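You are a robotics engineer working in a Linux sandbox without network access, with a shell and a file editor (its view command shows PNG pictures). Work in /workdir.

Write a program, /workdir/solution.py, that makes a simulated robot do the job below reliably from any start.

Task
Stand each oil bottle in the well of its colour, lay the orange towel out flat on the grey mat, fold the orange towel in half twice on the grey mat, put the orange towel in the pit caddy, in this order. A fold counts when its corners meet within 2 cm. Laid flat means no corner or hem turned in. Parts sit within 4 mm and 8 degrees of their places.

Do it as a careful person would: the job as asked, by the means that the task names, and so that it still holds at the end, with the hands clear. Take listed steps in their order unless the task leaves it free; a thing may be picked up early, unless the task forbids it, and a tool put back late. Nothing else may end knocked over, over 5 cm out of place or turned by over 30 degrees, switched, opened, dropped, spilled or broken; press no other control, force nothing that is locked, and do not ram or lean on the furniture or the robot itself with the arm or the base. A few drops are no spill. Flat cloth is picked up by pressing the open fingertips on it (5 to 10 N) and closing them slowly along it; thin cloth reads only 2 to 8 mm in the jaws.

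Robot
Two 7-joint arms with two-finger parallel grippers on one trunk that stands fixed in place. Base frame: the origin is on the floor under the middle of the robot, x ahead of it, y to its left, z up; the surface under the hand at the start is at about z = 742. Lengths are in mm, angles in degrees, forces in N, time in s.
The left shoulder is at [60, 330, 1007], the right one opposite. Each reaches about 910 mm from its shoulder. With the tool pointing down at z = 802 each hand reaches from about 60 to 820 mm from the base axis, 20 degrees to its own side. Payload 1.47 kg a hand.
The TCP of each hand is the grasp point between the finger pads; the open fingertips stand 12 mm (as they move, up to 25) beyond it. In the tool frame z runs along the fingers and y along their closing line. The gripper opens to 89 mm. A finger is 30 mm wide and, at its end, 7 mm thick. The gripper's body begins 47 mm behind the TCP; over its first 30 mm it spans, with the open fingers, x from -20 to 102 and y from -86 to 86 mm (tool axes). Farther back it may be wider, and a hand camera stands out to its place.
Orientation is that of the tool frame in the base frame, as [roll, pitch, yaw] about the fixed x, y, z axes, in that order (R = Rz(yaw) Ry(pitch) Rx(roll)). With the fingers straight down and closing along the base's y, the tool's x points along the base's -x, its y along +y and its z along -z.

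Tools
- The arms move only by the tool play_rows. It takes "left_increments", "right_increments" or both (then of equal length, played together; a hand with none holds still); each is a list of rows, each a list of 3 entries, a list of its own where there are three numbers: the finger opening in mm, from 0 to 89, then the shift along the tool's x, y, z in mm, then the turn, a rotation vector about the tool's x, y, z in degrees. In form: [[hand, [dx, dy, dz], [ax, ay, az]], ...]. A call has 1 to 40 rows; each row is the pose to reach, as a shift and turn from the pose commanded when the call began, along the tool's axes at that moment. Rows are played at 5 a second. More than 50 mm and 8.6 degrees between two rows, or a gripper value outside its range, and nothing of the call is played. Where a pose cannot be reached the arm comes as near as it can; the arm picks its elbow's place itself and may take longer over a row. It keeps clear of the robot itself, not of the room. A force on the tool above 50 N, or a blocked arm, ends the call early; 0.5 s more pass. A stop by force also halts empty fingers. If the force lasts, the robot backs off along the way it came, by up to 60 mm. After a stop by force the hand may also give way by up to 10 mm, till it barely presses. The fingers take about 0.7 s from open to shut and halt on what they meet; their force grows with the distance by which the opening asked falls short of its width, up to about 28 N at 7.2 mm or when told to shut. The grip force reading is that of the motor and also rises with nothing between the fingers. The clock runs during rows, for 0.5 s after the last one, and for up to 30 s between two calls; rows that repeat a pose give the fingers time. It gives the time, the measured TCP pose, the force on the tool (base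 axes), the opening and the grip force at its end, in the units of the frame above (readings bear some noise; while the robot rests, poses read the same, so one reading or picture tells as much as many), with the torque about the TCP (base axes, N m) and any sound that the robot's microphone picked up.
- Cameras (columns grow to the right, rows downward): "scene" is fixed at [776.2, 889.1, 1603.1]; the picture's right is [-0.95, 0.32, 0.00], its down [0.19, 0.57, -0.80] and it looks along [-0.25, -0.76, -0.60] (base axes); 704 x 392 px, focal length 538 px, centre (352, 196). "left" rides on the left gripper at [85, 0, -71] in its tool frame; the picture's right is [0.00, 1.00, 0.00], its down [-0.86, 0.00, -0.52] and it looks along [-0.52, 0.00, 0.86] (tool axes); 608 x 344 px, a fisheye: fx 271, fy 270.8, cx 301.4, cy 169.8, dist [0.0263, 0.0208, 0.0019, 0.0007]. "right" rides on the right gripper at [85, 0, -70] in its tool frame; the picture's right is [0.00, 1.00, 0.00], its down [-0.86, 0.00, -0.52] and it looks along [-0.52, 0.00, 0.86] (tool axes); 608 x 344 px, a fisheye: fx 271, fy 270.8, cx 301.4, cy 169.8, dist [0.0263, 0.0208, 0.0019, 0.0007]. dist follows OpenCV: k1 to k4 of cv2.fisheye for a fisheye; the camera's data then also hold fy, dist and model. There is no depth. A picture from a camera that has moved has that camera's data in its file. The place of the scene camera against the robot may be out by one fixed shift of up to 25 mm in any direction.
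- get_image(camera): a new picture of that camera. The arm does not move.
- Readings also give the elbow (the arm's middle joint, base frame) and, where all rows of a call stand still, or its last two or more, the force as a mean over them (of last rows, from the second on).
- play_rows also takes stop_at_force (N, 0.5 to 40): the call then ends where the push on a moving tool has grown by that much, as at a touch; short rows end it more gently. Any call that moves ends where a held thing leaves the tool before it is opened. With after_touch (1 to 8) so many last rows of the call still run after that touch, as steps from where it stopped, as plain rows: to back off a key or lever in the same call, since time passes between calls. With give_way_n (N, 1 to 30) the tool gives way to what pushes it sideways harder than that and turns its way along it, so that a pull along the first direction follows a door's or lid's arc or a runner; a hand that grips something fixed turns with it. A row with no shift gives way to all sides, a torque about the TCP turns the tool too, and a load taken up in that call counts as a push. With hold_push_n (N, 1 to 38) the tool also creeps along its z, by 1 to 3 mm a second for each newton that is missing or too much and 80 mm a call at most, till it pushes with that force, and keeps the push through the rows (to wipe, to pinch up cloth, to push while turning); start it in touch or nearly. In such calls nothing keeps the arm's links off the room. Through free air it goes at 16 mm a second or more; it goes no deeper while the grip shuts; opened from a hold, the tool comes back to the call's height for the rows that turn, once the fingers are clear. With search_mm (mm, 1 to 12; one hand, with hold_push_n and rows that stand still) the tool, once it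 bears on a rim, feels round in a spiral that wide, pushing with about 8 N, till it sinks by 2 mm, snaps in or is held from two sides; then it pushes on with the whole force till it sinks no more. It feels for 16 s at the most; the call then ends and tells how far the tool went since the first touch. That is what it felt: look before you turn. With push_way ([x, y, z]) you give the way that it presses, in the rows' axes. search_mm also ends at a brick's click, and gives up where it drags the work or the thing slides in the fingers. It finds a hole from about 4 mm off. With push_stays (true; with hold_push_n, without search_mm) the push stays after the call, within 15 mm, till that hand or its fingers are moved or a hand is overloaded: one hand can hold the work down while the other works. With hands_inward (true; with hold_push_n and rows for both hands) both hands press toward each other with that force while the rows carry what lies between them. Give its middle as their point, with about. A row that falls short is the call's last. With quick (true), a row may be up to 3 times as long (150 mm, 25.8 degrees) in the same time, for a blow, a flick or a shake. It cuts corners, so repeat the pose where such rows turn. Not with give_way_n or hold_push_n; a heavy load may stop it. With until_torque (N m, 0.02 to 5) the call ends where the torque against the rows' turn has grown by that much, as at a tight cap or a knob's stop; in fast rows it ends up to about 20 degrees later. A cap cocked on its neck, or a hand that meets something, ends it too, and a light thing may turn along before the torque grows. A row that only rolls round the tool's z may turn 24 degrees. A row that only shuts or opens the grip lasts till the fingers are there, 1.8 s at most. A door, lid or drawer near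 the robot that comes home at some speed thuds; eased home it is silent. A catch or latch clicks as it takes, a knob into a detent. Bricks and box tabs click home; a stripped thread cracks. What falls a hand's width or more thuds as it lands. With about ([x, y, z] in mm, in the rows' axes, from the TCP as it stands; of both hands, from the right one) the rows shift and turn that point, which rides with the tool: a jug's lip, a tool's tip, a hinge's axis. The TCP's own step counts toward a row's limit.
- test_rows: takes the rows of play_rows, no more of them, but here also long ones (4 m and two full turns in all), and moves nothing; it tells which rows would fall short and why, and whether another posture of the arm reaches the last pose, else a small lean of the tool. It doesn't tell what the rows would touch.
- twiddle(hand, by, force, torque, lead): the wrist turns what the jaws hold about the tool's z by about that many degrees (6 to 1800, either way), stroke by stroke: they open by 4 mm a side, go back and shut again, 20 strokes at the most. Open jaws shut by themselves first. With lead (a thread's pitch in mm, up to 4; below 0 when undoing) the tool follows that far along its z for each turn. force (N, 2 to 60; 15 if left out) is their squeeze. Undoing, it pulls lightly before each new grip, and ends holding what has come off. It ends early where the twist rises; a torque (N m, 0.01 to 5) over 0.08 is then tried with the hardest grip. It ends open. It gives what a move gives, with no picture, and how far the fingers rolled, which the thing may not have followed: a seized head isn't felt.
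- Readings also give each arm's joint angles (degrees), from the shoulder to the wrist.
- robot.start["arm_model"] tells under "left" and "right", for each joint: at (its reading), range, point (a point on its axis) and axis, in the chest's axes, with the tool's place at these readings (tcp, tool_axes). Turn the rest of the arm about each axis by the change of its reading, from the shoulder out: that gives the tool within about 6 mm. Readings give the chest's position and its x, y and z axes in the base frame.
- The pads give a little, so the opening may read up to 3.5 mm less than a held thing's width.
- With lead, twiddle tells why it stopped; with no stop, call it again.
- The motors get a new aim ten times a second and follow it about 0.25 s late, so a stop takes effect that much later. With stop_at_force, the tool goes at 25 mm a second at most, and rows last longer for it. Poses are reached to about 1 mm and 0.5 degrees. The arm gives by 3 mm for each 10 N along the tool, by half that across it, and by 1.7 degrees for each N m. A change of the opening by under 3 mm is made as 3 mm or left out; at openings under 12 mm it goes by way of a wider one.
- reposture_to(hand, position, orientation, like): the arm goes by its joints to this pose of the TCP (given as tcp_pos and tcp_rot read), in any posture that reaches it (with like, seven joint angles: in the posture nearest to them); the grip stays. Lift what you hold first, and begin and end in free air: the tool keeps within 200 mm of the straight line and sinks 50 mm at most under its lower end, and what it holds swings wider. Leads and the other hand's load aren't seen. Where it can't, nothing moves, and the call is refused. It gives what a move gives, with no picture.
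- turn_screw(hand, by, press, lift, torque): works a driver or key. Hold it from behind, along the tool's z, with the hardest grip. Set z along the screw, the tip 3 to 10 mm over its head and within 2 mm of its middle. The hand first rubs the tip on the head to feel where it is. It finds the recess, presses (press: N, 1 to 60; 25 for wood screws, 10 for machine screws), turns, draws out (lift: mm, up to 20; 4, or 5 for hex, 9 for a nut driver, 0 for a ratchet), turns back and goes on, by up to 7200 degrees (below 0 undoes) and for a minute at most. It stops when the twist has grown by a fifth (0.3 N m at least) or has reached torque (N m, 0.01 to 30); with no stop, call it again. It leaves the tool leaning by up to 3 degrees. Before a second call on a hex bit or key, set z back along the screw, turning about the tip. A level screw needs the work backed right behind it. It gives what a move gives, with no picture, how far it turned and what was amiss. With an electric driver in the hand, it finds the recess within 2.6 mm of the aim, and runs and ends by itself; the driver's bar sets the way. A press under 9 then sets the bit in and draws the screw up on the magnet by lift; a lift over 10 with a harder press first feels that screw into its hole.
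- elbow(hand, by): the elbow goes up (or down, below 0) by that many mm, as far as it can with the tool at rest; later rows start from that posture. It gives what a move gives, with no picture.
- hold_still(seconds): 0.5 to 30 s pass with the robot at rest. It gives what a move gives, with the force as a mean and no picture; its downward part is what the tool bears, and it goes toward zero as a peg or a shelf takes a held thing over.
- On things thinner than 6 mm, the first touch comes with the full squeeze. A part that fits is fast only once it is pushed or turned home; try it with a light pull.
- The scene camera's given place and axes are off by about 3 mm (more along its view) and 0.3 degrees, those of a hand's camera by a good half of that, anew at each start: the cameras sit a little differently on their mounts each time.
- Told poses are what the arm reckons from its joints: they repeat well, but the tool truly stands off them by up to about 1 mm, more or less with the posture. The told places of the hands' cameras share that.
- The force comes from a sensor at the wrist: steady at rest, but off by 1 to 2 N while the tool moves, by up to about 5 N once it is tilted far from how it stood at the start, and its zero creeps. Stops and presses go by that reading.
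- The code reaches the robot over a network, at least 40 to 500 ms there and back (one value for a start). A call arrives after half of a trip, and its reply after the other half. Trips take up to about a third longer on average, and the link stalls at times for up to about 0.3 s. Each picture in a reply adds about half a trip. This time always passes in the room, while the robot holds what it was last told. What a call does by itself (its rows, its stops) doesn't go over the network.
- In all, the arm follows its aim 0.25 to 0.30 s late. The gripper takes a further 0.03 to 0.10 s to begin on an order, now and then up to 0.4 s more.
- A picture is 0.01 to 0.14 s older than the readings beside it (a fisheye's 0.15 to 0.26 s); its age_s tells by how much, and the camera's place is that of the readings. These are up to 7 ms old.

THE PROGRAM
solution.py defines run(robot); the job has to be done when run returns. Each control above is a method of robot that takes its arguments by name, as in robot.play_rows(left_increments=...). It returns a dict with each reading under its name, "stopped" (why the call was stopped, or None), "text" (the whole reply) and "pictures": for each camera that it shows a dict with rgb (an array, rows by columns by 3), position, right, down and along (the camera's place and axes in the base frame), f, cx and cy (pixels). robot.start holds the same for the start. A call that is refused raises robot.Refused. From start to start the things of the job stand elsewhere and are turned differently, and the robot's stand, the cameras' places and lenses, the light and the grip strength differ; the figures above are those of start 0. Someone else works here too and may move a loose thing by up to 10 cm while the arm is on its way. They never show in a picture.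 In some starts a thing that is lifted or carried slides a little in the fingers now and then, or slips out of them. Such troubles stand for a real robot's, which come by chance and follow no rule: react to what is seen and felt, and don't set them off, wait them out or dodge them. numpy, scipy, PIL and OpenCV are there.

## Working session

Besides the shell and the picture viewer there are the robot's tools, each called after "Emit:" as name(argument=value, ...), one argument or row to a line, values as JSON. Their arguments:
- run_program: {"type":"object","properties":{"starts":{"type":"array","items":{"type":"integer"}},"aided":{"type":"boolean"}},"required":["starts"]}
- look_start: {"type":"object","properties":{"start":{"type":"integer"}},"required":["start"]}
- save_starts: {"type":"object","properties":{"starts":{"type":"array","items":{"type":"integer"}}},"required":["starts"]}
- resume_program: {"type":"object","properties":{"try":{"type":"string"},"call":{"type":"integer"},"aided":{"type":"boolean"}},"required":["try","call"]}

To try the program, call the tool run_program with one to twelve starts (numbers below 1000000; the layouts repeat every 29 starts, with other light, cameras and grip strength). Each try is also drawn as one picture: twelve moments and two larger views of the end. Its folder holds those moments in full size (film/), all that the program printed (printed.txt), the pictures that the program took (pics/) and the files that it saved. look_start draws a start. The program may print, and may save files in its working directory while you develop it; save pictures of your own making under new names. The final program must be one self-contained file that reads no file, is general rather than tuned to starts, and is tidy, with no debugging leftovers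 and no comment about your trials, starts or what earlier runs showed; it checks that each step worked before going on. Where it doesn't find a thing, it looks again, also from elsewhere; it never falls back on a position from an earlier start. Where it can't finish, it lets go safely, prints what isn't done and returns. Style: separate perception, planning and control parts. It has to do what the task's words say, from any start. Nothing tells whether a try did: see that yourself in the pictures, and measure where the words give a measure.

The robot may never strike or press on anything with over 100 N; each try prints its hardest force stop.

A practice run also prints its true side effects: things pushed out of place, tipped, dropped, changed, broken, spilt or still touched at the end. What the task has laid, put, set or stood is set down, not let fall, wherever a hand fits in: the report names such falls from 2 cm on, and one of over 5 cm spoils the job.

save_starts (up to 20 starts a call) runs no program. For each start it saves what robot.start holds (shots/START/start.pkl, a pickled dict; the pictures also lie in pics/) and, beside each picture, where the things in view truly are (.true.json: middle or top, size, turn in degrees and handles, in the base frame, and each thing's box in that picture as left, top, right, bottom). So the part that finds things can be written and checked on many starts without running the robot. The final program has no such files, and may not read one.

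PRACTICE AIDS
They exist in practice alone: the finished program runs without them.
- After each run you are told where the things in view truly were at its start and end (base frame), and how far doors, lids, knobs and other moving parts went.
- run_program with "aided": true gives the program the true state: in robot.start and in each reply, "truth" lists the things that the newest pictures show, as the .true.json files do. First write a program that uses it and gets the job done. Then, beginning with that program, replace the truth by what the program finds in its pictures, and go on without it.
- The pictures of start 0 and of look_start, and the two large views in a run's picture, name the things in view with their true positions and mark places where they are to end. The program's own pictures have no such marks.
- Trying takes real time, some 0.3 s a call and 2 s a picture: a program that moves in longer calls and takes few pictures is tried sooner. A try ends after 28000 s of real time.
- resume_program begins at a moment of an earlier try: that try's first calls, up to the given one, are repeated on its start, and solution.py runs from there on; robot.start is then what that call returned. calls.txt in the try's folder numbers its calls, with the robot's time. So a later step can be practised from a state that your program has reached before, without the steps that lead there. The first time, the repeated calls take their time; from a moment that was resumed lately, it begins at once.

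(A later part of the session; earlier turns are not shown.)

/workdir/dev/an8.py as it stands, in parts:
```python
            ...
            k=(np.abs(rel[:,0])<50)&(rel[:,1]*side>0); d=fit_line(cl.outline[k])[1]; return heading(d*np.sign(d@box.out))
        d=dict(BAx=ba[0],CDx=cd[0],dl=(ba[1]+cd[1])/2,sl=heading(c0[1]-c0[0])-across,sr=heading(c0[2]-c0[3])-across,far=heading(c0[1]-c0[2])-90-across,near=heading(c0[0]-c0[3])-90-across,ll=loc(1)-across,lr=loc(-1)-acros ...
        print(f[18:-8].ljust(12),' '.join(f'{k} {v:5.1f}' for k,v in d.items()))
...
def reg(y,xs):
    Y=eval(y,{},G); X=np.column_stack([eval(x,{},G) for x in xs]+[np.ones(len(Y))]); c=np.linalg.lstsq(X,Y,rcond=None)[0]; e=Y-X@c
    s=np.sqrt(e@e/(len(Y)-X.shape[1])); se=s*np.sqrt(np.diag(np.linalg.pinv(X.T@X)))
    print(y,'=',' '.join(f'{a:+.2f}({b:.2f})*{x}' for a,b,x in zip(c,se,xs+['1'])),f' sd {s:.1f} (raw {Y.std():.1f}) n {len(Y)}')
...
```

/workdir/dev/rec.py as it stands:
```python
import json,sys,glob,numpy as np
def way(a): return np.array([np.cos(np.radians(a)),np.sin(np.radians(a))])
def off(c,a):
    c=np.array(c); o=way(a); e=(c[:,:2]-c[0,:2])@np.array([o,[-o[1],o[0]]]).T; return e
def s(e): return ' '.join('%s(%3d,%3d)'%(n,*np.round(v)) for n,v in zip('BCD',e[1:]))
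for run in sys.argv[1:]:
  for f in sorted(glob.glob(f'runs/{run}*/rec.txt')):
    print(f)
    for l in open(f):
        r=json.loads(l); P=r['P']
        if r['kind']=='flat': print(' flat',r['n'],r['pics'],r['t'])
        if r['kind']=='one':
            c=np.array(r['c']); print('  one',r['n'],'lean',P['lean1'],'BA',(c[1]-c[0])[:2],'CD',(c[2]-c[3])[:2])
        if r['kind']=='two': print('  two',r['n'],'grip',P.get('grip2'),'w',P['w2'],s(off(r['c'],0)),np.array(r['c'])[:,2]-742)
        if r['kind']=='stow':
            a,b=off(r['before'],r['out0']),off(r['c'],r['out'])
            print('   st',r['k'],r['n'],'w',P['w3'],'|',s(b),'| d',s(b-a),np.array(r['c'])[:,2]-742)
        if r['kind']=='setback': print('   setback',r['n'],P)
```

Emit:
run_program(
  starts=[853159,467853,977820,575951,923985,975839,883704,755787,230414,688240,461150,880499],
  aided=true,
)

```text
start 853159: the program ran to its end; ended at 1159 s after 540 calls; force stops 0; side effects: none; picture: runs/087_start853159/film.png
truly, at the start (base frame, mm): pit caddy middle [716.0, 80.0, 761.0], turned -100.0 degrees; green capped oil middle [655.0, 34.0, 793.0], turned -100.0 degrees; yellow capped oil middle [674.0, 144.0, 792.0], turned -100.0 degrees; red capped oil middle [709.0, 53.0, 793.0], turned -100.0 degrees; blue capped oil middle [664.0, 89.0, 792.0], turned -100.0 degrees; purple capped oil middle [719.0, 108.0, 792.0], turned -100.0 degrees; orange towel middle [318.0, 158.0, 761.0], its own corners [[328.0, 154.0, 743.0], [415.0, 205.0, 757.0], [381.0, 230.0, 794.0], [320.0, 6.0, 751.0]], 27% lying open; grey mat top [515.0, -255.0, 741.0], turned 90.0 degrees; red tape gun middle [674.0, 302.0, 769.0], turned 10.0 degrees; brown spares carton right bottom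 flap middle [549.0, 465.0, 744.0], turned to -0.0 degrees (shut 90.0, open 0.0); brown spares carton back bottom flap middle [545.0, 495.0, 751.0], turned to 0.0 degrees (shut 90.0, open 0.0); brown spares carton right wall middle [632.0, 465.0, 744.0], turned to 2.0 degrees (shut 90.0, open 0.0)
truly, at the end (base frame, mm): pit caddy middle [716.0, 80.0, 761.0], turned -100.0 degrees; green capped oil middle [616.0, 170.0, 792.0], turned -100.0 degrees; yellow capped oil middle [609.0, 135.0, 792.0], turned -100.0 degrees; red capped oil middle [603.0, 100.0, 792.0], turned -178.0 degrees; blue capped oil middle [597.0, 65.0, 792.0], turned -100.0 degrees; purple capped oil middle [591.0, 30.0, 793.0], turned -101.0 degrees; orange towel middle [738.0, 78.0, 759.0], its own corners [[835.0, 111.0, 748.0], [834.0, 112.0, 770.0], [839.0, 124.0, 759.0], [837.0, 118.0, 753.0]], 27% lying open; grey mat top [515.0, -255.0, 741.0], turned 90.0 degrees; pit caddy top [735.0, 76.0, 745.0], turned 80.0 degrees; red tape gun middle [674.0, 302.0, 769.0], turned 10.0 degrees; folded club t-shirt middle [395.0, -605.0, 771.0], turned -89.0 degrees; brown spares carton right top flap middle [714.0, 465.0, 744.0], turned to -0.0 degrees (shut 90.0, open 0.0); folded club t-shirt middle [405.0, -600.0, 750.0], turned -91.0 degrees; brown spares carton back top flap middle [718.0, 495.0, 751.0], turned to 0.0 degrees (shut 90.0, open 0.0); brown spares carton back wall middle [632.0, 495.0, 751.0], turned to 178.0 degrees (shut 90.0, open 0.0); carton leaflet middle [958.0, 550.0, 873.0], turned -90.0 degrees
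truly, parts that move: brown spares carton right bottom flap turns from 90 (shut) to 0 (open) degrees: -0 at the start, -0 to -0 on the way, -0 at the end; brown spares carton back bottom flap turns from 90 (shut) to 0 (open) degrees: 0 at the start, 0 to 0 on the way, 0 at the end; brown spares carton right wall turns from 90 (shut) to 0 (open) degrees: 2 at the start, 2 to 2 on the way, 2 at the end; brown spares carton back wall turns from 90 (shut) to 0 (open) degrees: 178 at the start, 178 to 178 on the way, 178 at the end; brown spares carton back top flap turns from 90 (shut) to 0 (open) degrees: 0 at the start, 0 to 0 on the way, 0 at the end; brown spares carton front bottom flap turns from 90 (shut) to 0 (open) degrees: 0 at the start, 0 to 0 on the way, 0 at the end; brown spares carton right top flap turns from 90 (shut) to 0 (open) degrees: -0 at the start, -0 to -0 on the way, -0 at the end
F13 S14 F15 S14

start 467853: the program ran to its end; ended at 958 s after 497 calls; force stops 0; side effects: none; picture: runs/087_start467853/film.png
truly, at the start (base frame, mm): pit caddy middle [705.0, 103.0, 760.0], turned -86.0 degrees; green capped oil middle [657.0, 43.0, 791.0], turned -86.0 degrees; yellow capped oil middle [650.0, 155.0, 791.0], turned -86.0 degrees; red capped oil middle [705.0, 74.0, 791.0], turned -86.0 degrees; blue capped oil middle [654.0, 99.0, 791.0], turned -86.0 degrees; purple capped oil middle [702.0, 130.0, 791.0], turned -86.0 degrees; orange towel middle [399.0, 67.0, 762.0], its own corners [[409.0, 59.0, 743.0], [487.0, 128.0, 750.0], [439.0, 156.0, 771.0], [443.0, -71.0, 745.0]], 27% lying open; grey mat top [565.0, -255.0, 741.0], turned 90.0 degrees; pit caddy top [725.0, 104.0, 744.0], turned 94.0 degrees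; red tape gun middle [724.0, 302.0, 769.0], turned 10.0 degrees; brown spares carton right bottom flap middle [600.0, 465.0, 744.0], turned to -0.0 degrees (shut 90.0, open 0.0); brown spares carton back bottom flap middle [596.0, 495.0, 751.0], turned to 0.0 degrees (shut 90.0, open 0.0)
truly, at the end (base frame, mm): pit caddy middle [706.0, 103.0, 760.0], turned -86.0 degrees; green capped oil middle [587.0, 166.0, 791.0], turned -86.0 degrees; yellow capped oil middle [589.0, 130.0, 791.0], turned -86.0 degrees; red capped oil middle [592.0, 95.0, 791.0], turned -86.0 degrees; blue capped oil middle [594.0, 59.0, 791.0], turned -86.0 degrees; purple capped oil middle [596.0, 25.0, 791.0], turned -86.0 degrees; orange towel middle [463.0, -144.0, 755.0], its own corners [[534.0, -79.0, 747.0], [509.0, -121.0, 755.0], [548.0, -89.0, 776.0], [545.0, -87.0, 747.0]], 27% lying open; grey mat top [565.0, -255.0, 741.0], turned 90.0 degrees; pit caddy top [725.0, 104.0, 744.0], turned 94.0 degrees; folded club t-shirt middle [445.0, -605.0, 771.0], turned -89.0 degrees; folded club t-shirt middle [455.0, -601.0, 750.0], turned -91.0 degrees; red tape gun middle [724.0, 302.0, 769.0], turned 10.0 degrees
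truly, parts that move: brown spares carton right bottom flap turns from 90 (shut) to 0 (open) degrees: -0 at the start, -0 to -0 on the way, -0 at the end; brown spares carton back bottom flap turns from 90 (shut) to 0 (open) degrees: 0 at the start, 0 to 0 on the way, 0 at the end; brown spares carton right wall turns from 90 (shut) to 0 (open) degrees: 2 at the start, 2 to 2 on the way, 2 at the end; brown spares carton back wall turns from 90 (shut) to 0 (open) degrees: 178 at the start, 178 to 178 on the way, 178 at the end; brown spares carton back top flap turns from 90 (shut) to 0 (open) degrees: 0 at the start, 0 to 0 on the way, 0 at the end; brown spares carton front bottom flap turns from 90 (shut) to 0 (open) degrees: 0 at the start, 0 to 0 on the way, 0 at the end; brown spares carton right top flap turns from 90 (shut) to 0 (open) degrees: -0 at the start, -0 to -0 on the way, -0 at the end
F18 S17 F50

start 977820: the program ran to its end; ended at 1119 s after 564 calls; force stops 1, the hardest at 50 N; side effects: none; picture: runs/087_start977820/film.png
truly, at the start (base frame, mm): pit caddy middle [672.0, 86.0, 760.0], turned -92.0 degrees; green capped oil middle [618.0, 31.0, 791.0], turned -92.0 degrees; yellow capped oil middle [621.0, 143.0, 791.0], turned -92.0 degrees; red capped oil middle [669.0, 58.0, 791.0], turned -92.0 degrees; blue capped oil middle [620.0, 87.0, 791.0], turned -92.0 degrees; purple capped oil middle [670.0, 114.0, 791.0], turned -92.0 degrees; orange towel middle [297.0, 151.0, 760.0], its own corners [[326.0, 100.0, 743.0], [367.0, 228.0, 747.0], [297.0, 242.0, 751.0], [388.0, 66.0, 743.0]], 29% lying open; grey mat top [465.0, -255.0, 741.0], turned 90.0 degrees; pit caddy top [692.0, 85.0, 744.0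], turned 88.0 degrees; red tape gun middle [624.0, 302.0, 769.0], turned 10.0 degrees; brown spares carton right bottom flap middle [499.0, 465.0, 744.0], turned to -0.0 degrees (shut 90.0, open 0.0); brown spares carton back bottom flap middle [495.0, 495.0, 751.0], turned to 0.0 degrees (shut 90.0, open 0.0); brown spares carton right wall middle [582.0, 465.0, 744.0], turned to 2.0 degrees (shut 90.0, open 0.0)
truly, at the end (base frame, mm): pit caddy middle [672.0, 86.0, 760.0], turned -92.0 degrees; green capped oil middle [559.0, 161.0, 791.0], turned -85.0 degrees; yellow capped oil middle [558.0, 124.0, 791.0], turned -91.0 degrees; red capped oil middle [558.0, 89.0, 791.0], turned -92.0 degrees; blue capped oil middle [557.0, 54.0, 791.0], turned -91.0 degrees; purple capped oil middle [556.0, 19.0, 791.0], turned -91.0 degrees; orange towel middle [390.0, -144.0, 756.0], its own corners [[471.0, -87.0, 744.0], [470.0, -168.0, 773.0], [483.0, -74.0, 760.0], [479.0, -83.0, 750.0]], 27% lying open; grey mat top [465.0, -255.0, 741.0], turned 90.0 degrees; pit caddy top [692.0, 85.0, 744.0], turned 88.0 degrees; folded club t-shirt middle [345.0, -605.0, 771.0], turned -89.0 degrees; folded club t-shirt middle [355.0, -601.0, 750.0], turned -91.0 degrees; red tape gun middle [624.0, 302.0, 769.0], turned 10.0 degrees; teal club t-shirt middle [636.0, -600.0, 766.0], its own corners (two of the hem, then the upper outer ends) [[644.0, -583.0, 741.0], [586.0, -617.0, 741.0], [549.0, -639.0, 745.0], [709.0, -534.0, 741.0]], the middle of its top edge [521.0, -601.0, 741.0], 24% lying open
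truly, parts that move: brown spares carton right bottom flap turns from 90 (shut) to 0 (open) degrees: -0 at the start, -0 to -0 on the way, -0 at the end; brown spares carton back bottom flap turns from 90 (shut) to 0 (open) degrees: 0 at the start, 0 to 0 on the way, 0 at the end; brown spares carton right wall turns from 90 (shut) to 0 (open) degrees: 2 at the start, 2 to 2 on the way, 2 at the end; brown spares carton back wall turns from 90 (shut) to 0 (open) degrees: 178 at the start, 178 to 178 on the way, 178 at the end; brown spares carton back top flap turns from 90 (shut) to 0 (open) degrees: 0 at the start, 0 to 0 on the way, 0 at the end; brown spares carton front bottom flap turns from 90 (shut) to 0 (open) degrees: 0 at the start, 0 to 0 on the way, 0 at the end; brown spares carton right top flap turns from 90 (shut) to 0 (open) degrees: -0 at the start, -0 to -0 on the way, -0 at the end; brown spares carton left bottom flap turns from 90 (shut) to 0 (open) degrees: 0 at the start, 0 to 0 on the way, 0 at the end
F16 S16 F95

start 575951: the program ran to its end; ended at 1192 s after 613 calls; force stops 0; side effects: none; picture: runs/087_start575951/film.png
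truly, at the start (base frame, mm): pit caddy middle [742.0, 153.0, 760.0], turned -91.0 degrees; green capped oil middle [689.0, 98.0, 791.0], turned -91.0 degrees; yellow capped oil middle [691.0, 210.0, 791.0], turned -91.0 degrees; red capped oil middle [740.0, 125.0, 791.0], turned -91.0 degrees; blue capped oil middle [690.0, 154.0, 791.0], turned -91.0 degrees; purple capped oil middle [741.0, 181.0, 791.0], turned -91.0 degrees; orange towel middle [460.0, 227.0, 763.0], its own corners [[470.0, 221.0, 743.0], [546.0, 291.0, 763.0], [486.0, 316.0, 791.0], [509.0, 102.0, 743.0]], 26% lying open; grey mat top [615.0, -205.0, 741.0], turned 90.0 degrees; pit caddy top [762.0, 152.0, 744.0], turned 89.0 degrees; brown spares carton right bottom flap middle [650.0, 515.0, 744.0], turned to -0.0 degrees (shut 90.0, open 0.0); brown spares carton back bottom flap middle [646.0, 545.0, 751.0], turned to 0.0 degrees (shut 90.0, open 0.0); red tape gun middle [774.0, 352.0, 769.0], turned 10.0 degrees; brown spares carton right wall middle [732.0, 515.0, 744.0], turned to 2.0 degrees (shut 90.0, open 0.0); brown spares carton back wall middle [732.0, 545.0, 751.0], turned to 178.0 degrees (shut 90.0, open 0.0)
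truly, at the end (base frame, mm): pit caddy middle [742.0, 153.0, 760.0], turned -91.0 degrees; blue capped oil middle [628.0, 119.0, 791.0], turned -91.0 degrees; purple capped oil middle [627.0, 84.0, 791.0], turned -170.0 degrees; orange towel middle [771.0, 150.0, 759.0], its own corners [[861.0, 215.0, 754.0], [855.0, 206.0, 751.0], [859.0, 203.0, 747.0], [855.0, 202.0, 770.0]], 27% lying open; grey mat top [615.0, -205.0, 741.0], turned 90.0 degrees; red tape gun middle [774.0, 352.0, 769.0], turned 10.0 degrees; brown spares carton back top flap middle [818.0, 545.0, 751.0], turned to 0.0 degrees (shut 90.0, open 0.0); brown spares carton back wall middle [732.0, 545.0, 751.0], turned to 178.0 degrees (shut 90.0, open 0.0); folded club t-shirt middle [495.0, -555.0, 771.0], turned -89.0 degrees; folded club t-shirt middle [505.0, -551.0, 750.0], turned -91.0 degrees; brown spares carton back bottom flap middle [646.0, 545.0, 751.0], turned to 0.0 degrees (shut 90.0, open 0.0); carton leaflet middle [1059.0, 600.0, 873.0], turned -90.0 degrees
truly, parts that move: brown spares carton right bottom flap turns from 90 (shut) to 0 (open) degrees: -0 at the start, -0 to -0 on the way, -0 at the end; brown spares carton back bottom flap turns from 90 (shut) to 0 (open) degrees: 0 at the start, 0 to 0 on the way, 0 at the end; brown spares carton right wall turns from 90 (shut) to 0 (open) degrees: 2 at the start, 2 to 2 on the way, 2 at the end; brown spares carton back wall turns from 90 (shut) to 0 (open) degrees: 178 at the start, 178 to 178 on the way, 178 at the end; brown spares carton back top flap turns from 90 (shut) to 0 (open) degrees: 0 at the start, 0 to 0 on the way, 0 at the end
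F16 S69 F19 S17 F19 S14

start 923985: the program ran to its end; ended at 982 s after 541 calls; force stops 0; side effects: none; picture: runs/087_start923985/film.png
truly, at the start (base frame, mm): pit caddy middle [735.0, 143.0, 761.0], turned -123.0 degrees; green capped oil middle [661.0, 124.0, 793.0], turned -123.0 degrees; yellow capped oil middle [721.0, 218.0, 792.0], turned -123.0 degrees; red capped oil middle [718.0, 121.0, 793.0], turned -123.0 degrees; blue capped oil middle [691.0, 171.0, 792.0], turned -123.0 degrees; purple capped oil middle [748.0, 168.0, 792.0], turned -123.0 degrees; orange towel middle [370.0, 293.0, 762.0], its own corners [[397.0, 243.0, 743.0], [440.0, 370.0, 750.0], [379.0, 371.0, 763.0], [443.0, 230.0, 752.0]], 26% lying open; grey mat top [565.0, -155.0, 741.0], turned 90.0 degrees; pit caddy top [752.0, 132.0, 745.0], turned 57.0 degrees
truly, at the end (base frame, mm): pit caddy middle [735.0, 143.0, 761.0], turned -123.0 degrees; green capped oil middle [678.0, 264.0, 792.0], turned -123.0 degrees; yellow capped oil middle [658.0, 234.0, 792.0], turned -123.0 degrees; red capped oil middle [639.0, 205.0, 792.0], turned -123.0 degrees; blue capped oil middle [620.0, 175.0, 792.0], turned -123.0 degrees; purple capped oil middle [601.0, 144.0, 793.0], turned -54.0 degrees; orange towel middle [753.0, 135.0, 759.0], its own corners [[850.0, 128.0, 748.0], [855.0, 132.0, 767.0], [863.0, 139.0, 760.0], [860.0, 134.0, 754.0]], 27% lying open; grey mat top [565.0, -155.0, 741.0], turned 90.0 degrees; pit caddy top [752.0, 132.0, 745.0], turned 57.0 degrees; red tape gun middle [724.0, 402.0, 769.0], turned 10.0 degrees; folded club t-shirt middle [445.0, -505.0, 771.0], turned -89.0 degrees; folded club t-shirt middle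 [455.0, -501.0, 750.0], turned -91.0 degrees
truly, parts that move: brown spares carton right bottom flap turns from 90 (shut) to 0 (open) degrees: -0 at the start, -0 to -0 on the way, -0 at the end; brown spares carton back bottom flap turns from 90 (shut) to 0 (open) degrees: 0 at the start, 0 to 0 on the way, 0 at the end; brown spares carton right wall turns from 90 (shut) to 0 (open) degrees: 2 at the start, 2 to 2 on the way, 2 at the end; brown spares carton back wall turns from 90 (shut) to 0 (open) degrees: 178 at the start, 178 to 178 on the way, 178 at the end; brown spares carton back top flap turns from 90 (shut) to 0 (open) degrees: 0 at the start, 0 to 0 on the way, 0 at the end; brown spares carton right top flap turns from 90 (shut) to 0 (open) degrees: -0 at the start, -0 to -0 on the way, -0 at the end
F21 S20 F19 S17

start 975839: the program ran to its end; ended at 970 s after 488 calls; force stops 0; side effects: none; picture: runs/087_start975839/film.png
truly, at the start (base frame, mm): pit caddy middle [645.0, 29.0, 761.0], turned 76.0 degrees; green capped oil middle [709.0, 72.0, 792.0], turned 76.0 degrees; yellow capped oil middle [682.0, -37.0, 793.0], turned 76.0 degrees; red capped oil middle [654.0, 56.0, 792.0], turned 76.0 degrees; blue capped oil middle [695.0, 17.0, 793.0], turned 76.0 degrees; purple capped oil middle [640.0, 2.0, 793.0], turned 76.0 degrees; orange towel middle [338.0, 67.0, 762.0], its own corners [[342.0, 25.0, 743.0], [422.0, 111.0, 755.0], [384.0, 154.0, 772.0], [397.0, -41.0, 744.0]], 26% lying open; grey mat top [515.0, -255.0, 741.0], turned 90.0 degrees; pit caddy top [626.0, 34.0, 745.0], turned -104.0 degrees; red tape gun middle [674.0, 302.0, 769.0], turned 10.0 degrees; brown spares carton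 right bottom flap middle [550.0, 465.0, 744.0], turned to -0.0 degrees (shut 90.0, open 0.0); brown spares carton back bottom flap middle [546.0, 495.0, 751.0], turned to 0.0 degrees (shut 90.0, open 0.0); brown spares carton right wall middle [632.0, 465.0, 744.0], turned to 2.0 degrees (shut 90.0, open 0.0)
truly, at the end (base frame, mm): pit caddy middle [645.0, 29.0, 761.0], turned 76.0 degrees; green capped oil middle [738.0, -66.0, 793.0], turned 85.0 degrees; yellow capped oil middle [747.0, -31.0, 793.0], turned 93.0 degrees; red capped oil middle [756.0, 4.0, 793.0], turned 91.0 degrees; blue capped oil middle [764.0, 38.0, 792.0], turned 89.0 degrees; purple capped oil middle [773.0, 72.0, 792.0], turned 92.0 degrees; orange towel middle [417.0, -150.0, 755.0], its own corners [[492.0, -95.0, 762.0], [496.0, -97.0, 744.0], [510.0, -93.0, 748.0], [505.0, -78.0, 758.0]], 27% lying open; grey mat top [515.0, -255.0, 741.0], turned 90.0 degrees; pit caddy top [625.0, 34.0, 745.0], turned -104.0 degrees; folded club t-shirt middle [395.0, -605.0, 771.0], turned -89.0 degrees; folded club t-shirt middle [405.0, -601.0, 750.0], turned -91.0 degrees; red tape gun middle [674.0, 302.0, 769.0], turned 10.0 degrees
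truly, parts that move: brown spares carton right bottom flap turns from 90 (shut) to 0 (open) degrees: -0 at the start, -0 to -0 on the way, -0 at the end; brown spares carton back bottom flap turns from 90 (shut) to 0 (open) degrees: 0 at the start, 0 to 0 on the way, 0 at the end; brown spares carton right wall turns from 90 (shut) to 0 (open) degrees: 2 at the start, 2 to 2 on the way, 2 at the end; brown spares carton back wall turns from 90 (shut) to 0 (open) degrees: 178 at the start, 178 to 178 on the way, 178 at the end; brown spares carton back top flap turns from 90 (shut) to 0 (open) degrees: 0 at the start, 0 to 0 on the way, 0 at the end; brown spares carton front bottom flap turns from 90 (shut) to 0 (open) degrees: 0 at the start, 0 to 0 on the way, 0 at the end; brown spares carton right top flap turns from 90 (shut) to 0 (open) degrees: -0 at the start, -0 to -0 on the way, -0 at the end
F13 S16 F21

start 883704: the program ran to its end; ended at 1031 s after 533 calls; force stops 0; side effects: none; picture: runs/087_start883704/film.png
truly, at the start (base frame, mm): pit caddy middle [735.0, 143.0, 761.0], turned -123.0 degrees; green capped oil middle [661.0, 124.0, 793.0], turned -123.0 degrees; yellow capped oil middle [721.0, 219.0, 792.0], turned -123.0 degrees; red capped oil middle [718.0, 121.0, 793.0], turned -123.0 degrees; blue capped oil middle [691.0, 172.0, 792.0], turned -123.0 degrees; purple capped oil middle [748.0, 168.0, 792.0], turned -123.0 degrees; orange towel middle [369.0, 294.0, 762.0], its own corners [[397.0, 243.0, 743.0], [439.0, 370.0, 750.0], [378.0, 371.0, 763.0], [443.0, 231.0, 752.0]], 26% lying open; grey mat top [565.0, -155.0, 741.0], turned 90.0 degrees; pit caddy top [752.0, 132.0, 745.0], turned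 57.0 degrees; red tape gun middle [724.0, 402.0, 769.0], turned 10.0 degrees; brown spares carton right bottom flap middle [599.0, 565.0, 744.0], turned to -0.0 degrees (shut 90.0, open 0.0); brown spares carton back bottom flap middle [595.0, 595.0, 751.0], turned to 0.0 degrees (shut 90.0, open 0.0); brown spares carton right wall middle [682.0, 565.0, 744.0], turned to 2.0 degrees (shut 90.0, open 0.0)
truly, at the end (base frame, mm): pit caddy middle [735.0, 143.0, 761.0], turned -123.0 degrees; green capped oil middle [678.0, 264.0, 792.0], turned -122.0 degrees; yellow capped oil middle [658.0, 235.0, 792.0], turned -123.0 degrees; red capped oil middle [639.0, 204.0, 792.0], turned -123.0 degrees; blue capped oil middle [620.0, 174.0, 792.0], turned -123.0 degrees; orange towel middle [762.0, 135.0, 760.0], its own corners [[855.0, 140.0, 748.0], [861.0, 125.0, 765.0], [870.0, 135.0, 757.0], [870.0, 135.0, 751.0]], 26% lying open; grey mat top [565.0, -155.0, 741.0], turned 90.0 degrees; pit caddy top [752.0, 132.0, 745.0], turned 57.0 degrees; red tape gun middle [724.0, 402.0, 769.0], turned 10.0 degrees; folded club t-shirt middle [445.0, -505.0, 771.0], turned -89.0 degrees; folded club t-shirt middle [455.0, -500.0, 750.0], turned -91.0 degrees
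truly, parts that move: brown spares carton right bottom flap turns from 90 (shut) to 0 (open) degrees: -0 at the start, -0 to -0 on the way, -0 at the end; brown spares carton back bottom flap turns from 90 (shut) to 0 (open) degrees: 0 at the start, 0 to 0 on the way, 0 at the end; brown spares carton right wall turns from 90 (shut) to 0 (open) degrees: 2 at the start, 2 to 2 on the way, 2 at the end; brown spares carton back wall turns from 90 (shut) to 0 (open) degrees: 178 at the start, 178 to 178 on the way, 178 at the end; brown spares carton back top flap turns from 90 (shut) to 0 (open) degrees: 0 at the start, 0 to 0 on the way, 0 at the end; brown spares carton right top flap turns from 90 (shut) to 0 (open) degrees: -0 at the start, -0 to -0 on the way, -0 at the end
F16 S17 F14 S16

start 755787: the program ran to its end; ended at 1221 s after 561 calls; force stops 0; side effects: none; picture: runs/087_start755787/film.png
truly, at the start (base frame, mm): pit caddy middle [645.0, 30.0, 761.0], turned 76.0 degrees; green capped oil middle [709.0, 72.0, 792.0], turned 76.0 degrees; yellow capped oil middle [682.0, -37.0, 793.0], turned 76.0 degrees; red capped oil middle [653.0, 57.0, 792.0], turned 76.0 degrees; blue capped oil middle [695.0, 18.0, 793.0], turned 76.0 degrees; purple capped oil middle [640.0, 2.0, 793.0], turned 76.0 degrees; orange towel middle [337.0, 67.0, 762.0], its own corners [[342.0, 25.0, 743.0], [422.0, 111.0, 755.0], [384.0, 154.0, 772.0], [397.0, -41.0, 744.0]], 26% lying open; grey mat top [515.0, -255.0, 741.0], turned 90.0 degrees; pit caddy top [625.0, 34.0, 745.0], turned -104.0 degrees; red tape gun middle [674.0, 302.0, 769.0], turned 10.0 degrees; brown spares carton right bottom flap middle [549.0, 465.0, 744.0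], turned to -0.0 degrees (shut 90.0, open 0.0); folded club t-shirt middle [395.0, -605.0, 771.0], turned -89.0 degrees; folded club t-shirt middle [405.0, -600.0, 750.0], turned -91.0 degrees
truly, at the end (base frame, mm): pit caddy middle [645.0, 30.0, 761.0], turned 76.0 degrees; green capped oil middle [739.0, -65.0, 793.0], turned 86.0 degrees; yellow capped oil middle [748.0, -31.0, 793.0], turned 93.0 degrees; red capped oil middle [756.0, 4.0, 793.0], turned 89.0 degrees; blue capped oil middle [764.0, 38.0, 793.0], turned 91.0 degrees; purple capped oil middle [772.0, 72.0, 792.0], turned 93.0 degrees; orange towel middle [624.0, 27.0, 758.0], its own corners [[534.0, 4.0, 769.0], [538.0, -16.0, 748.0], [531.0, -20.0, 755.0], [528.0, -12.0, 759.0]], 26% lying open; grey mat top [515.0, -255.0, 741.0], turned 90.0 degrees; pit caddy top [625.0, 34.0, 745.0], turned -104.0 degrees; folded club t-shirt middle [395.0, -605.0, 771.0], turned -89.0 degrees; folded club t-shirt middle [405.0, -600.0, 750.0], turned -91.0 degrees; red tape gun middle [674.0, 302.0, 769.0], turned 10.0 degrees
truly, parts that move: brown spares carton right bottom flap turns from 90 (shut) to 0 (open) degrees: -0 at the start, -0 to -0 on the way, -0 at the end; brown spares carton back bottom flap turns from 90 (shut) to 0 (open) degrees: 0 at the start, 0 to 0 on the way, 0 at the end; brown spares carton right wall turns from 90 (shut) to 0 (open) degrees: 2 at the start, 2 to 2 on the way, 2 at the end; brown spares carton back wall turns from 90 (shut) to 0 (open) degrees: 178 at the start, 178 to 178 on the way, 178 at the end; brown spares carton back top flap turns from 90 (shut) to 0 (open) degrees: 0 at the start, 0 to 0 on the way, 0 at the end; brown spares carton left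 bottom flap turns from 90 (shut) to 0 (open) degrees: 0 at the start, 0 to 0 on the way, 0 at the end; brown spares carton front bottom flap turns from 90 (shut) to 0 (open) degrees: 0 at the start, 0 to 0 on the way, 0 at the end; brown spares carton right top flap turns from 90 (shut) to 0 (open) degrees: -0 at the start, -0 to -0 on the way, -0 at the end
F18 S20 F18 S24

start 230414: the program ran to its end; ended at 1165 s after 604 calls; force stops 0; side effects: none; picture: runs/087_start230414/film.png
truly, at the start (base frame, mm): pit caddy middle [708.0, 249.0, 760.0], turned -87.0 degrees; green capped oil middle [658.0, 191.0, 791.0], turned -87.0 degrees; yellow capped oil middle [653.0, 303.0, 791.0], turned -87.0 degrees; red capped oil middle [707.0, 221.0, 791.0], turned -87.0 degrees; blue capped oil middle [656.0, 247.0, 791.0], turned -87.0 degrees; purple capped oil middle [704.0, 277.0, 791.0], turned -87.0 degrees; orange towel middle [366.0, 283.0, 760.0], its own corners [[375.0, 234.0, 743.0], [443.0, 348.0, 747.0], [383.0, 374.0, 758.0], [446.0, 166.0, 744.0]], 28% lying open; grey mat top [565.0, -105.0, 741.0], turned 90.0 degrees; pit caddy top [728.0, 250.0, 744.0], turned 93.0 degrees; brown spares carton right bottom flap middle [600.0, 615.0, 744.0], turned to -0.0 degrees (shut 90.0, open 0.0); brown spares carton back bottom flap middle [596.0, 645.0, 751.0], turned to 0.0 degrees (shut 90.0, open 0.0); brown spares carton right wall middle [682.0, 615.0, 744.0], turned to 2.0 degrees (shut 90.0, open 0.0); red tape gun middle [724.0, 452.0, 769.0], turned 10.0 degrees; brown spares carton back wall middle [682.0, 645.0, 751.0], turned to 178.0 degrees (shut 90.0, open 0.0)
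truly, at the end (base frame, mm): pit caddy middle [708.0, 249.0, 760.0], turned -87.0 degrees; green capped oil middle [591.0, 315.0, 791.0], turned -87.0 degrees; yellow capped oil middle [592.0, 280.0, 791.0], turned -87.0 degrees; red capped oil middle [593.0, 245.0, 791.0], turned -87.0 degrees; blue capped oil middle [595.0, 209.0, 791.0], turned -88.0 degrees; purple capped oil middle [596.0, 174.0, 791.0], turned -87.0 degrees; orange towel middle [736.0, 250.0, 758.0], its own corners [[803.0, 333.0, 747.0], [806.0, 330.0, 760.0], [803.0, 324.0, 772.0], [804.0, 316.0, 747.0]], 26% lying open; grey mat top [565.0, -105.0, 741.0], turned 90.0 degrees; red tape gun middle [724.0, 452.0, 769.0], turned 10.0 degrees; brown spares carton right wall middle [682.0, 615.0, 744.0], turned to 2.0 degrees (shut 90.0, open 0.0); folded club t-shirt middle [445.0, -455.0, 771.0], turned -89.0 degrees; brown spares carton back top flap middle [768.0, 645.0, 751.0], turned to 0.0 degrees (shut 90.0, open 0.0); brown spares carton back wall middle [682.0, 645.0, 751.0], turned to 178.0 degrees (shut 90.0, open 0.0); brown spares carton right bottom flap middle [600.0, 615.0, 744.0], turned to -0.0 degrees (shut 90.0, open 0.0); folded club t-shirt middle [455.0, -451.0, 750.0], turned -91.0 degrees; brown spares carton back bottom flap middle [596.0, 645.0, 751.0], turned to 0.0 degrees (shut 90.0, open 0.0)
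truly, parts that move: brown spares carton right bottom flap turns from 90 (shut) to 0 (open) degrees: -0 at the start, -0 to -0 on the way, -0 at the end; brown spares carton back bottom flap turns from 90 (shut) to 0 (open) degrees: 0 at the start, 0 to 0 on the way, 0 at the end; brown spares carton right wall turns from 90 (shut) to 0 (open) degrees: 2 at the start, 2 to 2 on the way, 2 at the end; brown spares carton back wall turns from 90 (shut) to 0 (open) degrees: 178 at the start, 178 to 178 on the way, 178 at the end; brown spares carton back top flap turns from 90 (shut) to 0 (open) degrees: 0 at the start, 0 to 0 on the way, 0 at the end; brown spares carton right top flap turns from 90 (shut) to 0 (open) degrees: -0 at the start, -0 to -0 on the way, -0 at the end
F20 S20 F17 S17

start 688240: the program ran to its end; ended at 1230 s after 608 calls; force stops 0; side effects: none; picture: runs/087_start688240/film.png
truly, at the start (base frame, mm): pit caddy middle [643.0, -43.0, 761.0], turned -139.0 degrees; green capped oil middle [567.0, -40.0, 793.0], turned -139.0 degrees; yellow capped oil middle [651.0, 34.0, 792.0], turned -139.0 degrees; red capped oil middle [621.0, -59.0, 793.0], turned -139.0 degrees; blue capped oil middle [609.0, -3.0, 792.0], turned -139.0 degrees; purple capped oil middle [663.0, -22.0, 793.0], turned -139.0 degrees; orange towel middle [338.0, 22.0, 760.0], its own corners [[349.0, 4.0, 743.0], [429.0, 90.0, 749.0], [346.0, 116.0, 756.0], [374.0, -113.0, 744.0]], 28% lying open; grey mat top [515.0, -305.0, 741.0], turned 90.0 degrees; pit caddy top [656.0, -58.0, 745.0], turned 41.0 degrees; red tape gun middle [674.0, 252.0, 769.0], turned 10.0 degrees; brown spares carton right bottom flap middle [549.0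, 415.0, 744.0], turned to -0.0 degrees (shut 90.0, open 0.0); brown spares carton back bottom flap middle [545.0, 445.0, 751.0], turned to 0.0 degrees (shut 90.0, open 0.0); brown spares carton right wall middle [632.0, 415.0, 744.0], turned to 2.0 degrees (shut 90.0, open 0.0); brown spares carton back wall middle [632.0, 445.0, 751.0], turned to 178.0 degrees (shut 90.0, open 0.0); brown spares carton back top flap middle [718.0, 445.0, 751.0], turned to 0.0 degrees (shut 90.0, open 0.0)
truly, at the end (base frame, mm): pit caddy middle [643.0, -43.0, 761.0], turned -139.0 degrees; green capped oil middle [621.0, 91.0, 792.0], turned -139.0 degrees; yellow capped oil middle [595.0, 67.0, 792.0], turned -139.0 degrees; red capped oil middle [568.0, 43.0, 792.0], turned -139.0 degrees; blue capped oil middle [541.0, 20.0, 792.0], turned -139.0 degrees; purple capped oil middle [514.0, -3.0, 792.0], turned -67.0 degrees; orange towel middle [660.0, -55.0, 760.0], its own corners [[766.0, -69.0, 750.0], [758.0, -82.0, 760.0], [755.0, -84.0, 772.0], [753.0, -73.0, 748.0]], 26% lying open; grey mat top [515.0, -305.0, 741.0], turned 90.0 degrees; pit caddy top [656.0, -58.0, 745.0], turned 41.0 degrees; red tape gun middle [674.0, 252.0, 769.0], turned 10.0 degrees; folded club t-shirt middle [395.0, -655.0, 771.0], turned -89.0 degrees; folded club t-shirt middle [405.0, -650.0, 750.0], turned -91.0 degrees
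truly, parts that move: brown spares carton right bottom flap turns from 90 (shut) to 0 (open) degrees: -0 at the start, -0 to -0 on the way, -0 at the end; brown spares carton back bottom flap turns from 90 (shut) to 0 (open) degrees: 0 at the start, 0 to 0 on the way, 0 at the end; brown spares carton right wall turns from 90 (shut) to 0 (open) degrees: 2 at the start, 2 to 2 on the way, 2 at the end; brown spares carton back wall turns from 90 (shut) to 0 (open) degrees: 178 at the start, 178 to 178 on the way, 178 at the end; brown spares carton back top flap turns from 90 (shut) to 0 (open) degrees: 0 at the start, 0 to 0 on the way, 0 at the end; brown spares carton front bottom flap turns from 90 (shut) to 0 (open) degrees: 0 at the start, 0 to 0 on the way, 0 at the end; brown spares carton right top flap turns from 90 (shut) to 0 (open) degrees: -0 at the start, -0 to -0 on the way, -0 at the end; brown spares carton left bottom flap turns from 90 (shut) to 0 (open) degrees: 0 at the start, 0 to 0 on the way, 0 at the end
F21 F20 S19

start 461150: the program ran to its end; ended at 889 s after 482 calls; force stops 0; side effects: none; picture: runs/087_start461150/film.png
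truly, at the start (base frame, mm): pit caddy middle [678.0, 102.0, 761.0], turned 78.0 degrees; green capped oil middle [740.0, 147.0, 792.0], turned 78.0 degrees; yellow capped oil middle [718.0, 37.0, 794.0], turned 78.0 degrees; red capped oil middle [685.0, 129.0, 792.0], turned 78.0 degrees; blue capped oil middle [729.0, 92.0, 793.0], turned 78.0 degrees; purple capped oil middle [674.0, 74.0, 793.0], turned 78.0 degrees; orange towel middle [418.0, 245.0, 761.0], its own corners [[423.0, 201.0, 743.0], [517.0, 280.0, 748.0], [478.0, 308.0, 784.0], [381.0, 90.0, 761.0]], 29% lying open; grey mat top [615.0, -155.0, 741.0], turned 90.0 degrees; pit caddy top [658.0, 106.0, 745.0], turned -102.0 degrees
truly, at the end (base frame, mm): pit caddy middle [678.0, 102.0, 761.0], turned 78.0 degrees; green capped oil middle [775.0, 10.0, 794.0], turned 84.0 degrees; yellow capped oil middle [782.0, 46.0, 793.0], turned 93.0 degrees; red capped oil middle [789.0, 80.0, 793.0], turned 86.0 degrees; blue capped oil middle [797.0, 115.0, 793.0], turned 87.0 degrees; purple capped oil middle [804.0, 149.0, 792.0], turned 91.0 degrees; orange towel middle [664.0, 104.0, 758.0], its own corners [[574.0, 64.0, 749.0], [571.0, 64.0, 770.0], [566.0, 51.0, 759.0], [567.0, 57.0, 753.0]], 27% lying open; grey mat top [615.0, -155.0, 741.0], turned 90.0 degrees; pit caddy top [658.0, 106.0, 745.0], turned -102.0 degrees; folded club t-shirt middle [494.0, -509.0, 771.0], turned -90.0 degrees; folded club t-shirt middle [504.0, -505.0, 750.0], turned -92.0 degrees
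truly, parts that move: brown spares carton right bottom flap turns from 90 (shut) to 0 (open) degrees: -0 at the start, -0 to -0 on the way, -0 at the end; brown spares carton back bottom flap turns from 90 (shut) to 0 (open) degrees: 0 at the start, 0 to 0 on the way, 0 at the end; brown spares carton right wall turns from 90 (shut) to 0 (open) degrees: 2 at the start, 2 to 2 on the way, 2 at the end; brown spares carton back wall turns from 90 (shut) to 0 (open) degrees: 178 at the start, 178 to 178 on the way, 178 at the end
F18 setback the towel slipped F18 S15

start 880499: the program ran to its end; ended at 1035 s after 522 calls; force stops 0; side effects: none; picture: runs/087_start880499/film.png
truly, at the start (base frame, mm): pit caddy middle [631.0, 4.0, 761.0], turned -166.0 degrees; green capped oil middle [564.0, 41.0, 793.0], turned -166.0 degrees; yellow capped oil middle [673.0, 68.0, 792.0], turned -166.0 degrees; red capped oil middle [603.0, -1.0, 793.0], turned -166.0 degrees; blue capped oil middle [618.0, 55.0, 792.0], turned -166.0 degrees; purple capped oil middle [658.0, 13.0, 793.0], turned -166.0 degrees; orange towel middle [323.0, 154.0, 762.0], its own corners [[334.0, 143.0, 743.0], [412.0, 199.0, 751.0], [356.0, 238.0, 776.0], [361.0, 19.0, 743.0]], 25% lying open; grey mat top [465.0, -255.0, 741.0], turned 90.0 degrees; pit caddy top [636.0, -16.0, 745.0], turned 14.0 degrees; red tape gun middle [624.0, 302.0, 769.0], turned 10.0 degrees; brown spares carton right wall middle [582.0, 465.0, 744.0], turned to 2.0 degrees (shut 90.0, open 0.0); brown spares carton right bottom flap middle [499.0, 465.0, 744.0], turned to -0.0 degrees (shut 90.0, open 0.0); brown spares carton right top flap middle [664.0, 465.0, 744.0], turned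 to -0.0 degrees (shut 90.0, open 0.0); brown spares carton back wall middle [582.0, 495.0, 751.0], turned to 178.0 degrees (shut 90.0, open 0.0); brown spares carton back bottom flap middle [495.0, 495.0, 751.0], turned to 0.0 degrees (shut 90.0, open 0.0); brown spares carton back top flap middle [668.0, 495.0, 751.0], turned to 0.0 degrees (shut 90.0, open 0.0)
truly, at the end (base frame, mm): pit caddy middle [631.0, 4.0, 761.0], turned -166.0 degrees; green capped oil middle [672.0, 133.0, 792.0], turned -166.0 degrees; yellow capped oil middle [638.0, 124.0, 792.0], turned -166.0 degrees; red capped oil middle [603.0, 115.0, 792.0], turned -167.0 degrees; blue capped oil middle [568.0, 106.0, 792.0], turned -166.0 degrees; purple capped oil middle [534.0, 98.0, 792.0], turned -166.0 degrees; orange towel middle [382.0, -148.0, 755.0], its own corners [[456.0, -104.0, 762.0], [467.0, -91.0, 745.0], [474.0, -79.0, 749.0], [474.0, -91.0, 759.0]], 27% lying open; grey mat top [465.0, -255.0, 741.0], turned 90.0 degrees; pit caddy top [636.0, -15.0, 746.0], turned 14.0 degrees; folded club t-shirt middle [344.0, -605.0, 771.0], turned -89.0 degrees; folded club t-shirt middle [355.0, -600.0, 750.0], turned -91.0 degrees; red tape gun middle [624.0, 302.0, 769.0], turned 10.0 degrees; teal club t-shirt middle [636.0, -600.0, 766.0], its own corners (two of the hem, then the upper outer ends) [[644.0, -583.0, 741.0], [586.0, -617.0, 741.0], [549.0, -639.0, 745.0], [709.0, -534.0, 741.0]], the middle of its top edge [521.0, -601.0, 741.0], 24% lying open
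truly, parts that move: brown spares carton right wall turns from 90 (shut) to 0 (open) degrees: 2 at the start, 2 to 2 on the way, 2 at the end; brown spares carton right bottom flap turns from 90 (shut) to 0 (open) degrees: -0 at the start, -0 to -0 on the way, -0 at the end; brown spares carton right top flap turns from 90 (shut) to 0 (open) degrees: -0 at the start, -0 to -0 on the way, -0 at the end; brown spares carton back wall turns from 90 (shut) to 0 (open) degrees: 178 at the start, 178 to 178 on the way, 178 at the end; brown spares carton back bottom flap turns from 90 (shut) to 0 (open) degrees: 0 at the start, 0 to 0 on the way, 0 at the end; brown spares carton back top flap turns from 90 (shut) to 0 (open) degrees: 0 at the start, 0 to 0 on the way, 0 at the end; brown spares carton front bottom flap turns from 90 (shut) to 0 (open) degrees: 0 at the start, 0 to 0 on the way, 0 at the end
F13 S24 F31
```

```bash
cd /workdir; sed -i "s/print('  one',r\['n'\],'lean',P\['lean1'\]/print('  one',r['n'],'lean',P.get('leans'),P.get('phi')/; s/'w',P\['w2'\],//; s/'w',P\['w3'\],//" dev/rec.py; python dev/rec.py 087 | cut -c1-150; sed -i "s/lean=r\['P'\].get('lean1',0)/lean=r['P']['leans'][1]/" dev/an8.py; cat >> dev/an8.py <<'E'
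reg('dl',['phi','lean']); reg('dl',['phi','lean','ll+lr']); reg('BAx',['phi','lean']); reg('CDx',['phi','lean'])
E
python dev/an8.py 087 | tail -4
```

```text
runs/087_start230414/rec.txt
 flat 24 5 440.9
  one 26 lean [55.0, 40.0] -6.0 BA [10.  5.] CD [8. 4.]
  two 27 grip None B( 11,  5) C( 10, 14) D(  9, -6) [ 2.  6.  9. 24.]
   st 2 30 | B( 10,  8) C(  7, 16) D( 10, -4) | d B( -1,  2) C( -2,  1) D(  1,  1) [ 5.  6. 11. 27.]
 flat 38 7 978.5
  one 40 lean [65.0, 0.0] -6.3 BA [ 2. 16.] CD [ 9. 16.]
  two 41 grip None B(  1, 17) C(  2, 11) D( -2,  6) [ 2.  4. 18. 22.]
   st 2 44 | B(  3, 17) C(  5, 13) D(  1,  8) | d B(  2,  0) C(  3,  2) D(  3,  2) [ 5.  5. 18. 30.]
runs/087_start461150/rec.txt
 flat 25 3 248.9
  one 27 lean [55.0, 40.0] -4.8 BA [ 8. 10.] CD [11.  7.]
  two 28 grip None B(  8,  9) C(  8, 16) D(  2, -1) [ 2.  7. 15. 20.]
   setback 30 {'phi': -4.8, 'leans': [55.0, 40.0]}
 flat 40 10 742.6
  one 43 lean [65.0, 0.0] -6.0 BA [5. 8.] CD [11. 10.]
  two 44 grip None B(  5,  8) C(  5, 17) D( -1,  7) [ 2. 10. 17. 21.]
   st 2 47 | B(  6,  8) C(  6, 14) D(  3,  0) | d B(  1,  0) C(  2, -3) D(  4, -7) [ 7. 11. 17. 28.]
runs/087_start467853/rec.txt
 flat 28 9 462.4
  one 30 lean [65.0, 0.0] -4.0 BA [ 7. 12.] CD [ 8. 14.]
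  two 31 grip None B(  7, 12) C(  7,  3) D( -1, -4) [ 3.  2. 18. 23.]
   st 2 34 | B(  2, 13) C( -2,  4) D( -8, -1) | d B( -5,  1) C( -9,  1) D( -7,  3) [ 5.  6. 21. 28.]
 flat 42 7 875.8
  one 44 lean [55.0, 40.0] -9.2 BA [-12.   8.] CD [ 4. 12.]
  two 45 grip None B(-11,  8) C(-36,-34) D(  3, -2) [ 5.  5. 13. 34.]
runs/087_start575951/rec.txt
 flat 23 4 302.3
  one 25 lean [55.0, 40.0] -7.5 BA [6. 6.] CD [6. 6.]
  two 26 grip None B(  7,  6) C(  5, 14) D(  6, -2) [ 2.  7. 10. 24.]
   st 2 29 | B( 68,-14) C( 69, -1) D( 65,-15) | d B( 61,-20) C( 65,-15) D( 59,-14) [ 5.  5.  6. 20.]
 flat 37 7 701.8
  one 39 lean [65.0, 0.0] -3.7 BA [4. 7.] CD [8. 8.]
  two 40 grip None B(  4,  8) C( 11, 15) D(  3,  8) [ 3.  8. 13. 21.]
   st 2 43 | B(  3, 10) C( 10, 14) D(  6,  7) | d B(  0,  2) C(  1, -2) D(  4, -1) [ 5.  8. 12. 28.]
 flat 49 5 1050.2
  one 51 lean [55.0, 40.0] -7.7 BA [-5. -3.] CD [ 9. -2.]
  two 52 grip None B( -4, -1) C(  4,  8) D(  2,-11) [ 4. 12. 17. 23.]
   st 2 55 | B( -4,  3) C(  2, 12) D( -4, -1) | d B(  0,  4) C( -2,  4) D( -6, 10) [ 5.  9. 12. 28.]
runs/087_start688240/rec.txt
 flat 26 6 346.4
  one 28 lean [65.0, 0.0] -4.7 BA [19. 10.] CD [11. 10.]
  two 29 grip None B( 19, 10) C( 19,  9) D( 15, -4) [ 2.  4. 10. 23.]
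 flat 46 16 1097.7
  one 48 lean [55.0, 40.0] -9.6 BA [ 5. 14.] CD [ 3. 15.]
  two 49 grip None B(  6, 14) C( 11,  0) D(  9, -6) [ 2.  2. 19. 23.]
   st 2 52 | B(  6, 12) C( 10, -2) D(  9, -6) | d B(  1, -2) C( -1, -3) D(  0,  0) [ 6.  8. 18. 30.]
runs/087_start755787/rec.txt
 flat 33 9 552.6
  one 35 lean [65.0, 0.0] -2.5 BA [ 8. 13.] CD [12. 15.]
  two 36 grip None B(  8, 13) C(  8,  4) D(  0, -3) [ 2.  8. 18. 20.]
   st 2 39 | B( 12, 11) C( 15,  3) D(  9, -9) | d B(  4, -2) C(  7, -1) D(  9, -6) [ 6.  8. 15. 24.]
 flat 48 8 1059.4
  one 50 lean [55.0, 40.0] -4.9 BA [2. 3.] CD [8. 4.]
  two 51 grip None B(  3,  3) C(  4,  4) D( -3,-13) [ 2. 10. 16. 22.]
   st 2 54 | B(  6,  6) C( 11, -1) D(  9,-18) | d B(  3,  3) C(  7, -5) D( 12, -5) [ 6. 13. 17. 27.]
runs/087_start853159/rec.txt
 flat 26 5 378.7
  one 28 lean [55.0, 40.0] -4.3 BA [5. 7.] CD [12.  8.]
  two 29 grip None B(  4,  8) C(  7, 11) D(  3,  2) [ 2.  7. 12. 22.]
   st 2 32 | B(  3, 10) C(  5, 12) D(  4,  1) | d B( -1,  2) C( -1,  1) D(  1, -1) [ 5.  9. 14. 30.]
 flat 43 10 1006.1
  one 45 lean [65.0, 0.0] -7.3 BA [-1.  6.] CD [8. 8.]
  two 46 grip None B( -1,  7) C(  0, 15) D( -1,  4) [ 2. 10. 14. 23.]
   st 2 49 | B(  0,  7) C(  1, 14) D( -1,  1) | d B(  1,  0) C(  1, -1) D(  0, -3) [ 6. 11. 17. 28.]
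runs/087_start880499/rec.txt
 flat 32 9 493.8
  one 34 lean [55.0, 40.0] -4.8 BA [2. 3.] CD [9. 4.]
  two 35 grip None B(  3,  4) C(  2, 11) D(  0, -2) [ 2. 10. 15. 22.]
   st 2 38 | B( 21, -7) C( 24,  2) D( 22, -9) | d B( 18,-11) C( 23, -9) D( 22, -7) [ 7.  7. 11. 21.]
 flat 46 7 942.4
  one 48 lean [65.0, 0.0] -3.2 BA [ 6. 13.] CD [16. 13.]
  two 49 grip None B(  7, 12) C(  7,  0) D(-11,-13) [ 3.  7. 17. 20.]
runs/087_start883704/rec.txt
 flat 29 5 393.1
  one 31 lean [65.0, 0.0] -4.8 BA [ 6. 15.] CD [15. 15.]
  two 32 grip None B(  6, 15) C(  8,  8) D( -2,  1) [ 2.  6. 13. 20.]
   st 2 35 | B(  9, 14) C(  9,  6) D( -3,  3) | d B(  3, -1) C(  1, -2) D( -1,  2) [ 6.  7. 14. 24.]
 flat 43 7 872.8
  one 45 lean [55.0, 40.0] -8.4 BA [6. 7.] CD [6. 8.]
  two 46 grip None B(  5,  7) C(  3, 11) D(  1, -3) [ 2. 11. 18. 21.]
   st 2 49 | B( 15,  5) C( 15,  5) D( 14, -9) | d B( 10, -2) C( 12, -6) D( 13, -6) [ 6.  9. 15. 23.]
runs/087_start923985/rec.txt
 flat 26 6 420.8
  one 28 lean [55.0, 40.0] -8.8 BA [8. 5.] CD [9. 2.]
  two 29 grip None B(  8,  5) C( 10, 18) D(  2,  0) [ 2.  8. 10. 21.]
   st 2 32 | B(  6,  5) C( -3, 20) D(-11,  3) | d B( -1,  0) C(-12,  1) D(-13,  2) [ 6.  9. 15. 26.]
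 flat 40 7 835.9
  one 42 lean [65.0, 0.0] -3.6 BA [-2. 12.] CD [10. 10.]
  two 43 grip None B( -1, 12) C(  0, 19) D( -3,  7) [ 2.  7. 11. 21.]
   st 2 46 | B(  5, 11) C(  4, 17) D(  2,  6) | d B(  6, -1) C(  5, -2) D(  5, -1) [ 6. 12. 18. 25.]
runs/087_start975839/rec.txt
 flat 30 5 341.9
  one 32 lean [55.0, 40.0] -7.1 BA [4. 4.] CD [9. 7.]
  two 33 grip None B(  4,  4) C(  6, 12) D(  2,  0) [ 2.  8. 12. 25.]
   st 2 36 | B( 10,  2) C(  8,  5) D(  6,-11) | d B(  6, -3) C(  3, -7) D(  4,-11) [ 6.  9. 14. 31.]
 flat 46 9 883.6
  one 48 lean [65.0, 0.0] -4.7 BA [13.  5.] CD [14.  3.]
  two 49 grip None B( 14,  4) C(  9, 19) D( -4,  2) [ 2.  6. 16. 20.]
runs/087_start977820/rec.txt
 flat 31 12 691.2
  one 33 lean [65.0, 0.0] -7.9 BA [8. 9.] CD [14.  9.]
  two 34 grip None B(  8,  9) C(  9, 13) D(  0,  3) [ 2.  8. 13. 20.]
   st 2 37 | B( 12, 10) C( 10, 12) D(  0,  2) | d B(  4,  1) C(  2, -1) D(  0, -1) [ 5.  6. 12. 25.]
 flat 43 5 1035.2
  one 45 lean [55.0, 40.0] -4.7 BA [8. 4.] CD [5. 3.]
  two 46 grip None B(  8,  4) C( 12, 13) D( -1,-81) [ 2.  8. 18. 31.]
dl = -0.02(0.48)*phi -0.13(0.04)*lean +10.67(2.59)*1  sd 3.9 (raw 4.6) n 24
dl = +0.08(0.41)*phi -0.10(0.04)*lean +1.02(0.35)*ll+lr +9.95(2.24)*1  sd 3.4 (raw 4.6) n 24
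BAx = +0.30(0.61)*phi -0.02(0.06)*lean +7.61(3.33)*1  sd 5.1 (raw 4.8) n 24
CDx = +0.48(0.31)*phi -0.06(0.03)*lean +13.55(1.70)*1  sd 2.6 (raw 3.0) n 24
```

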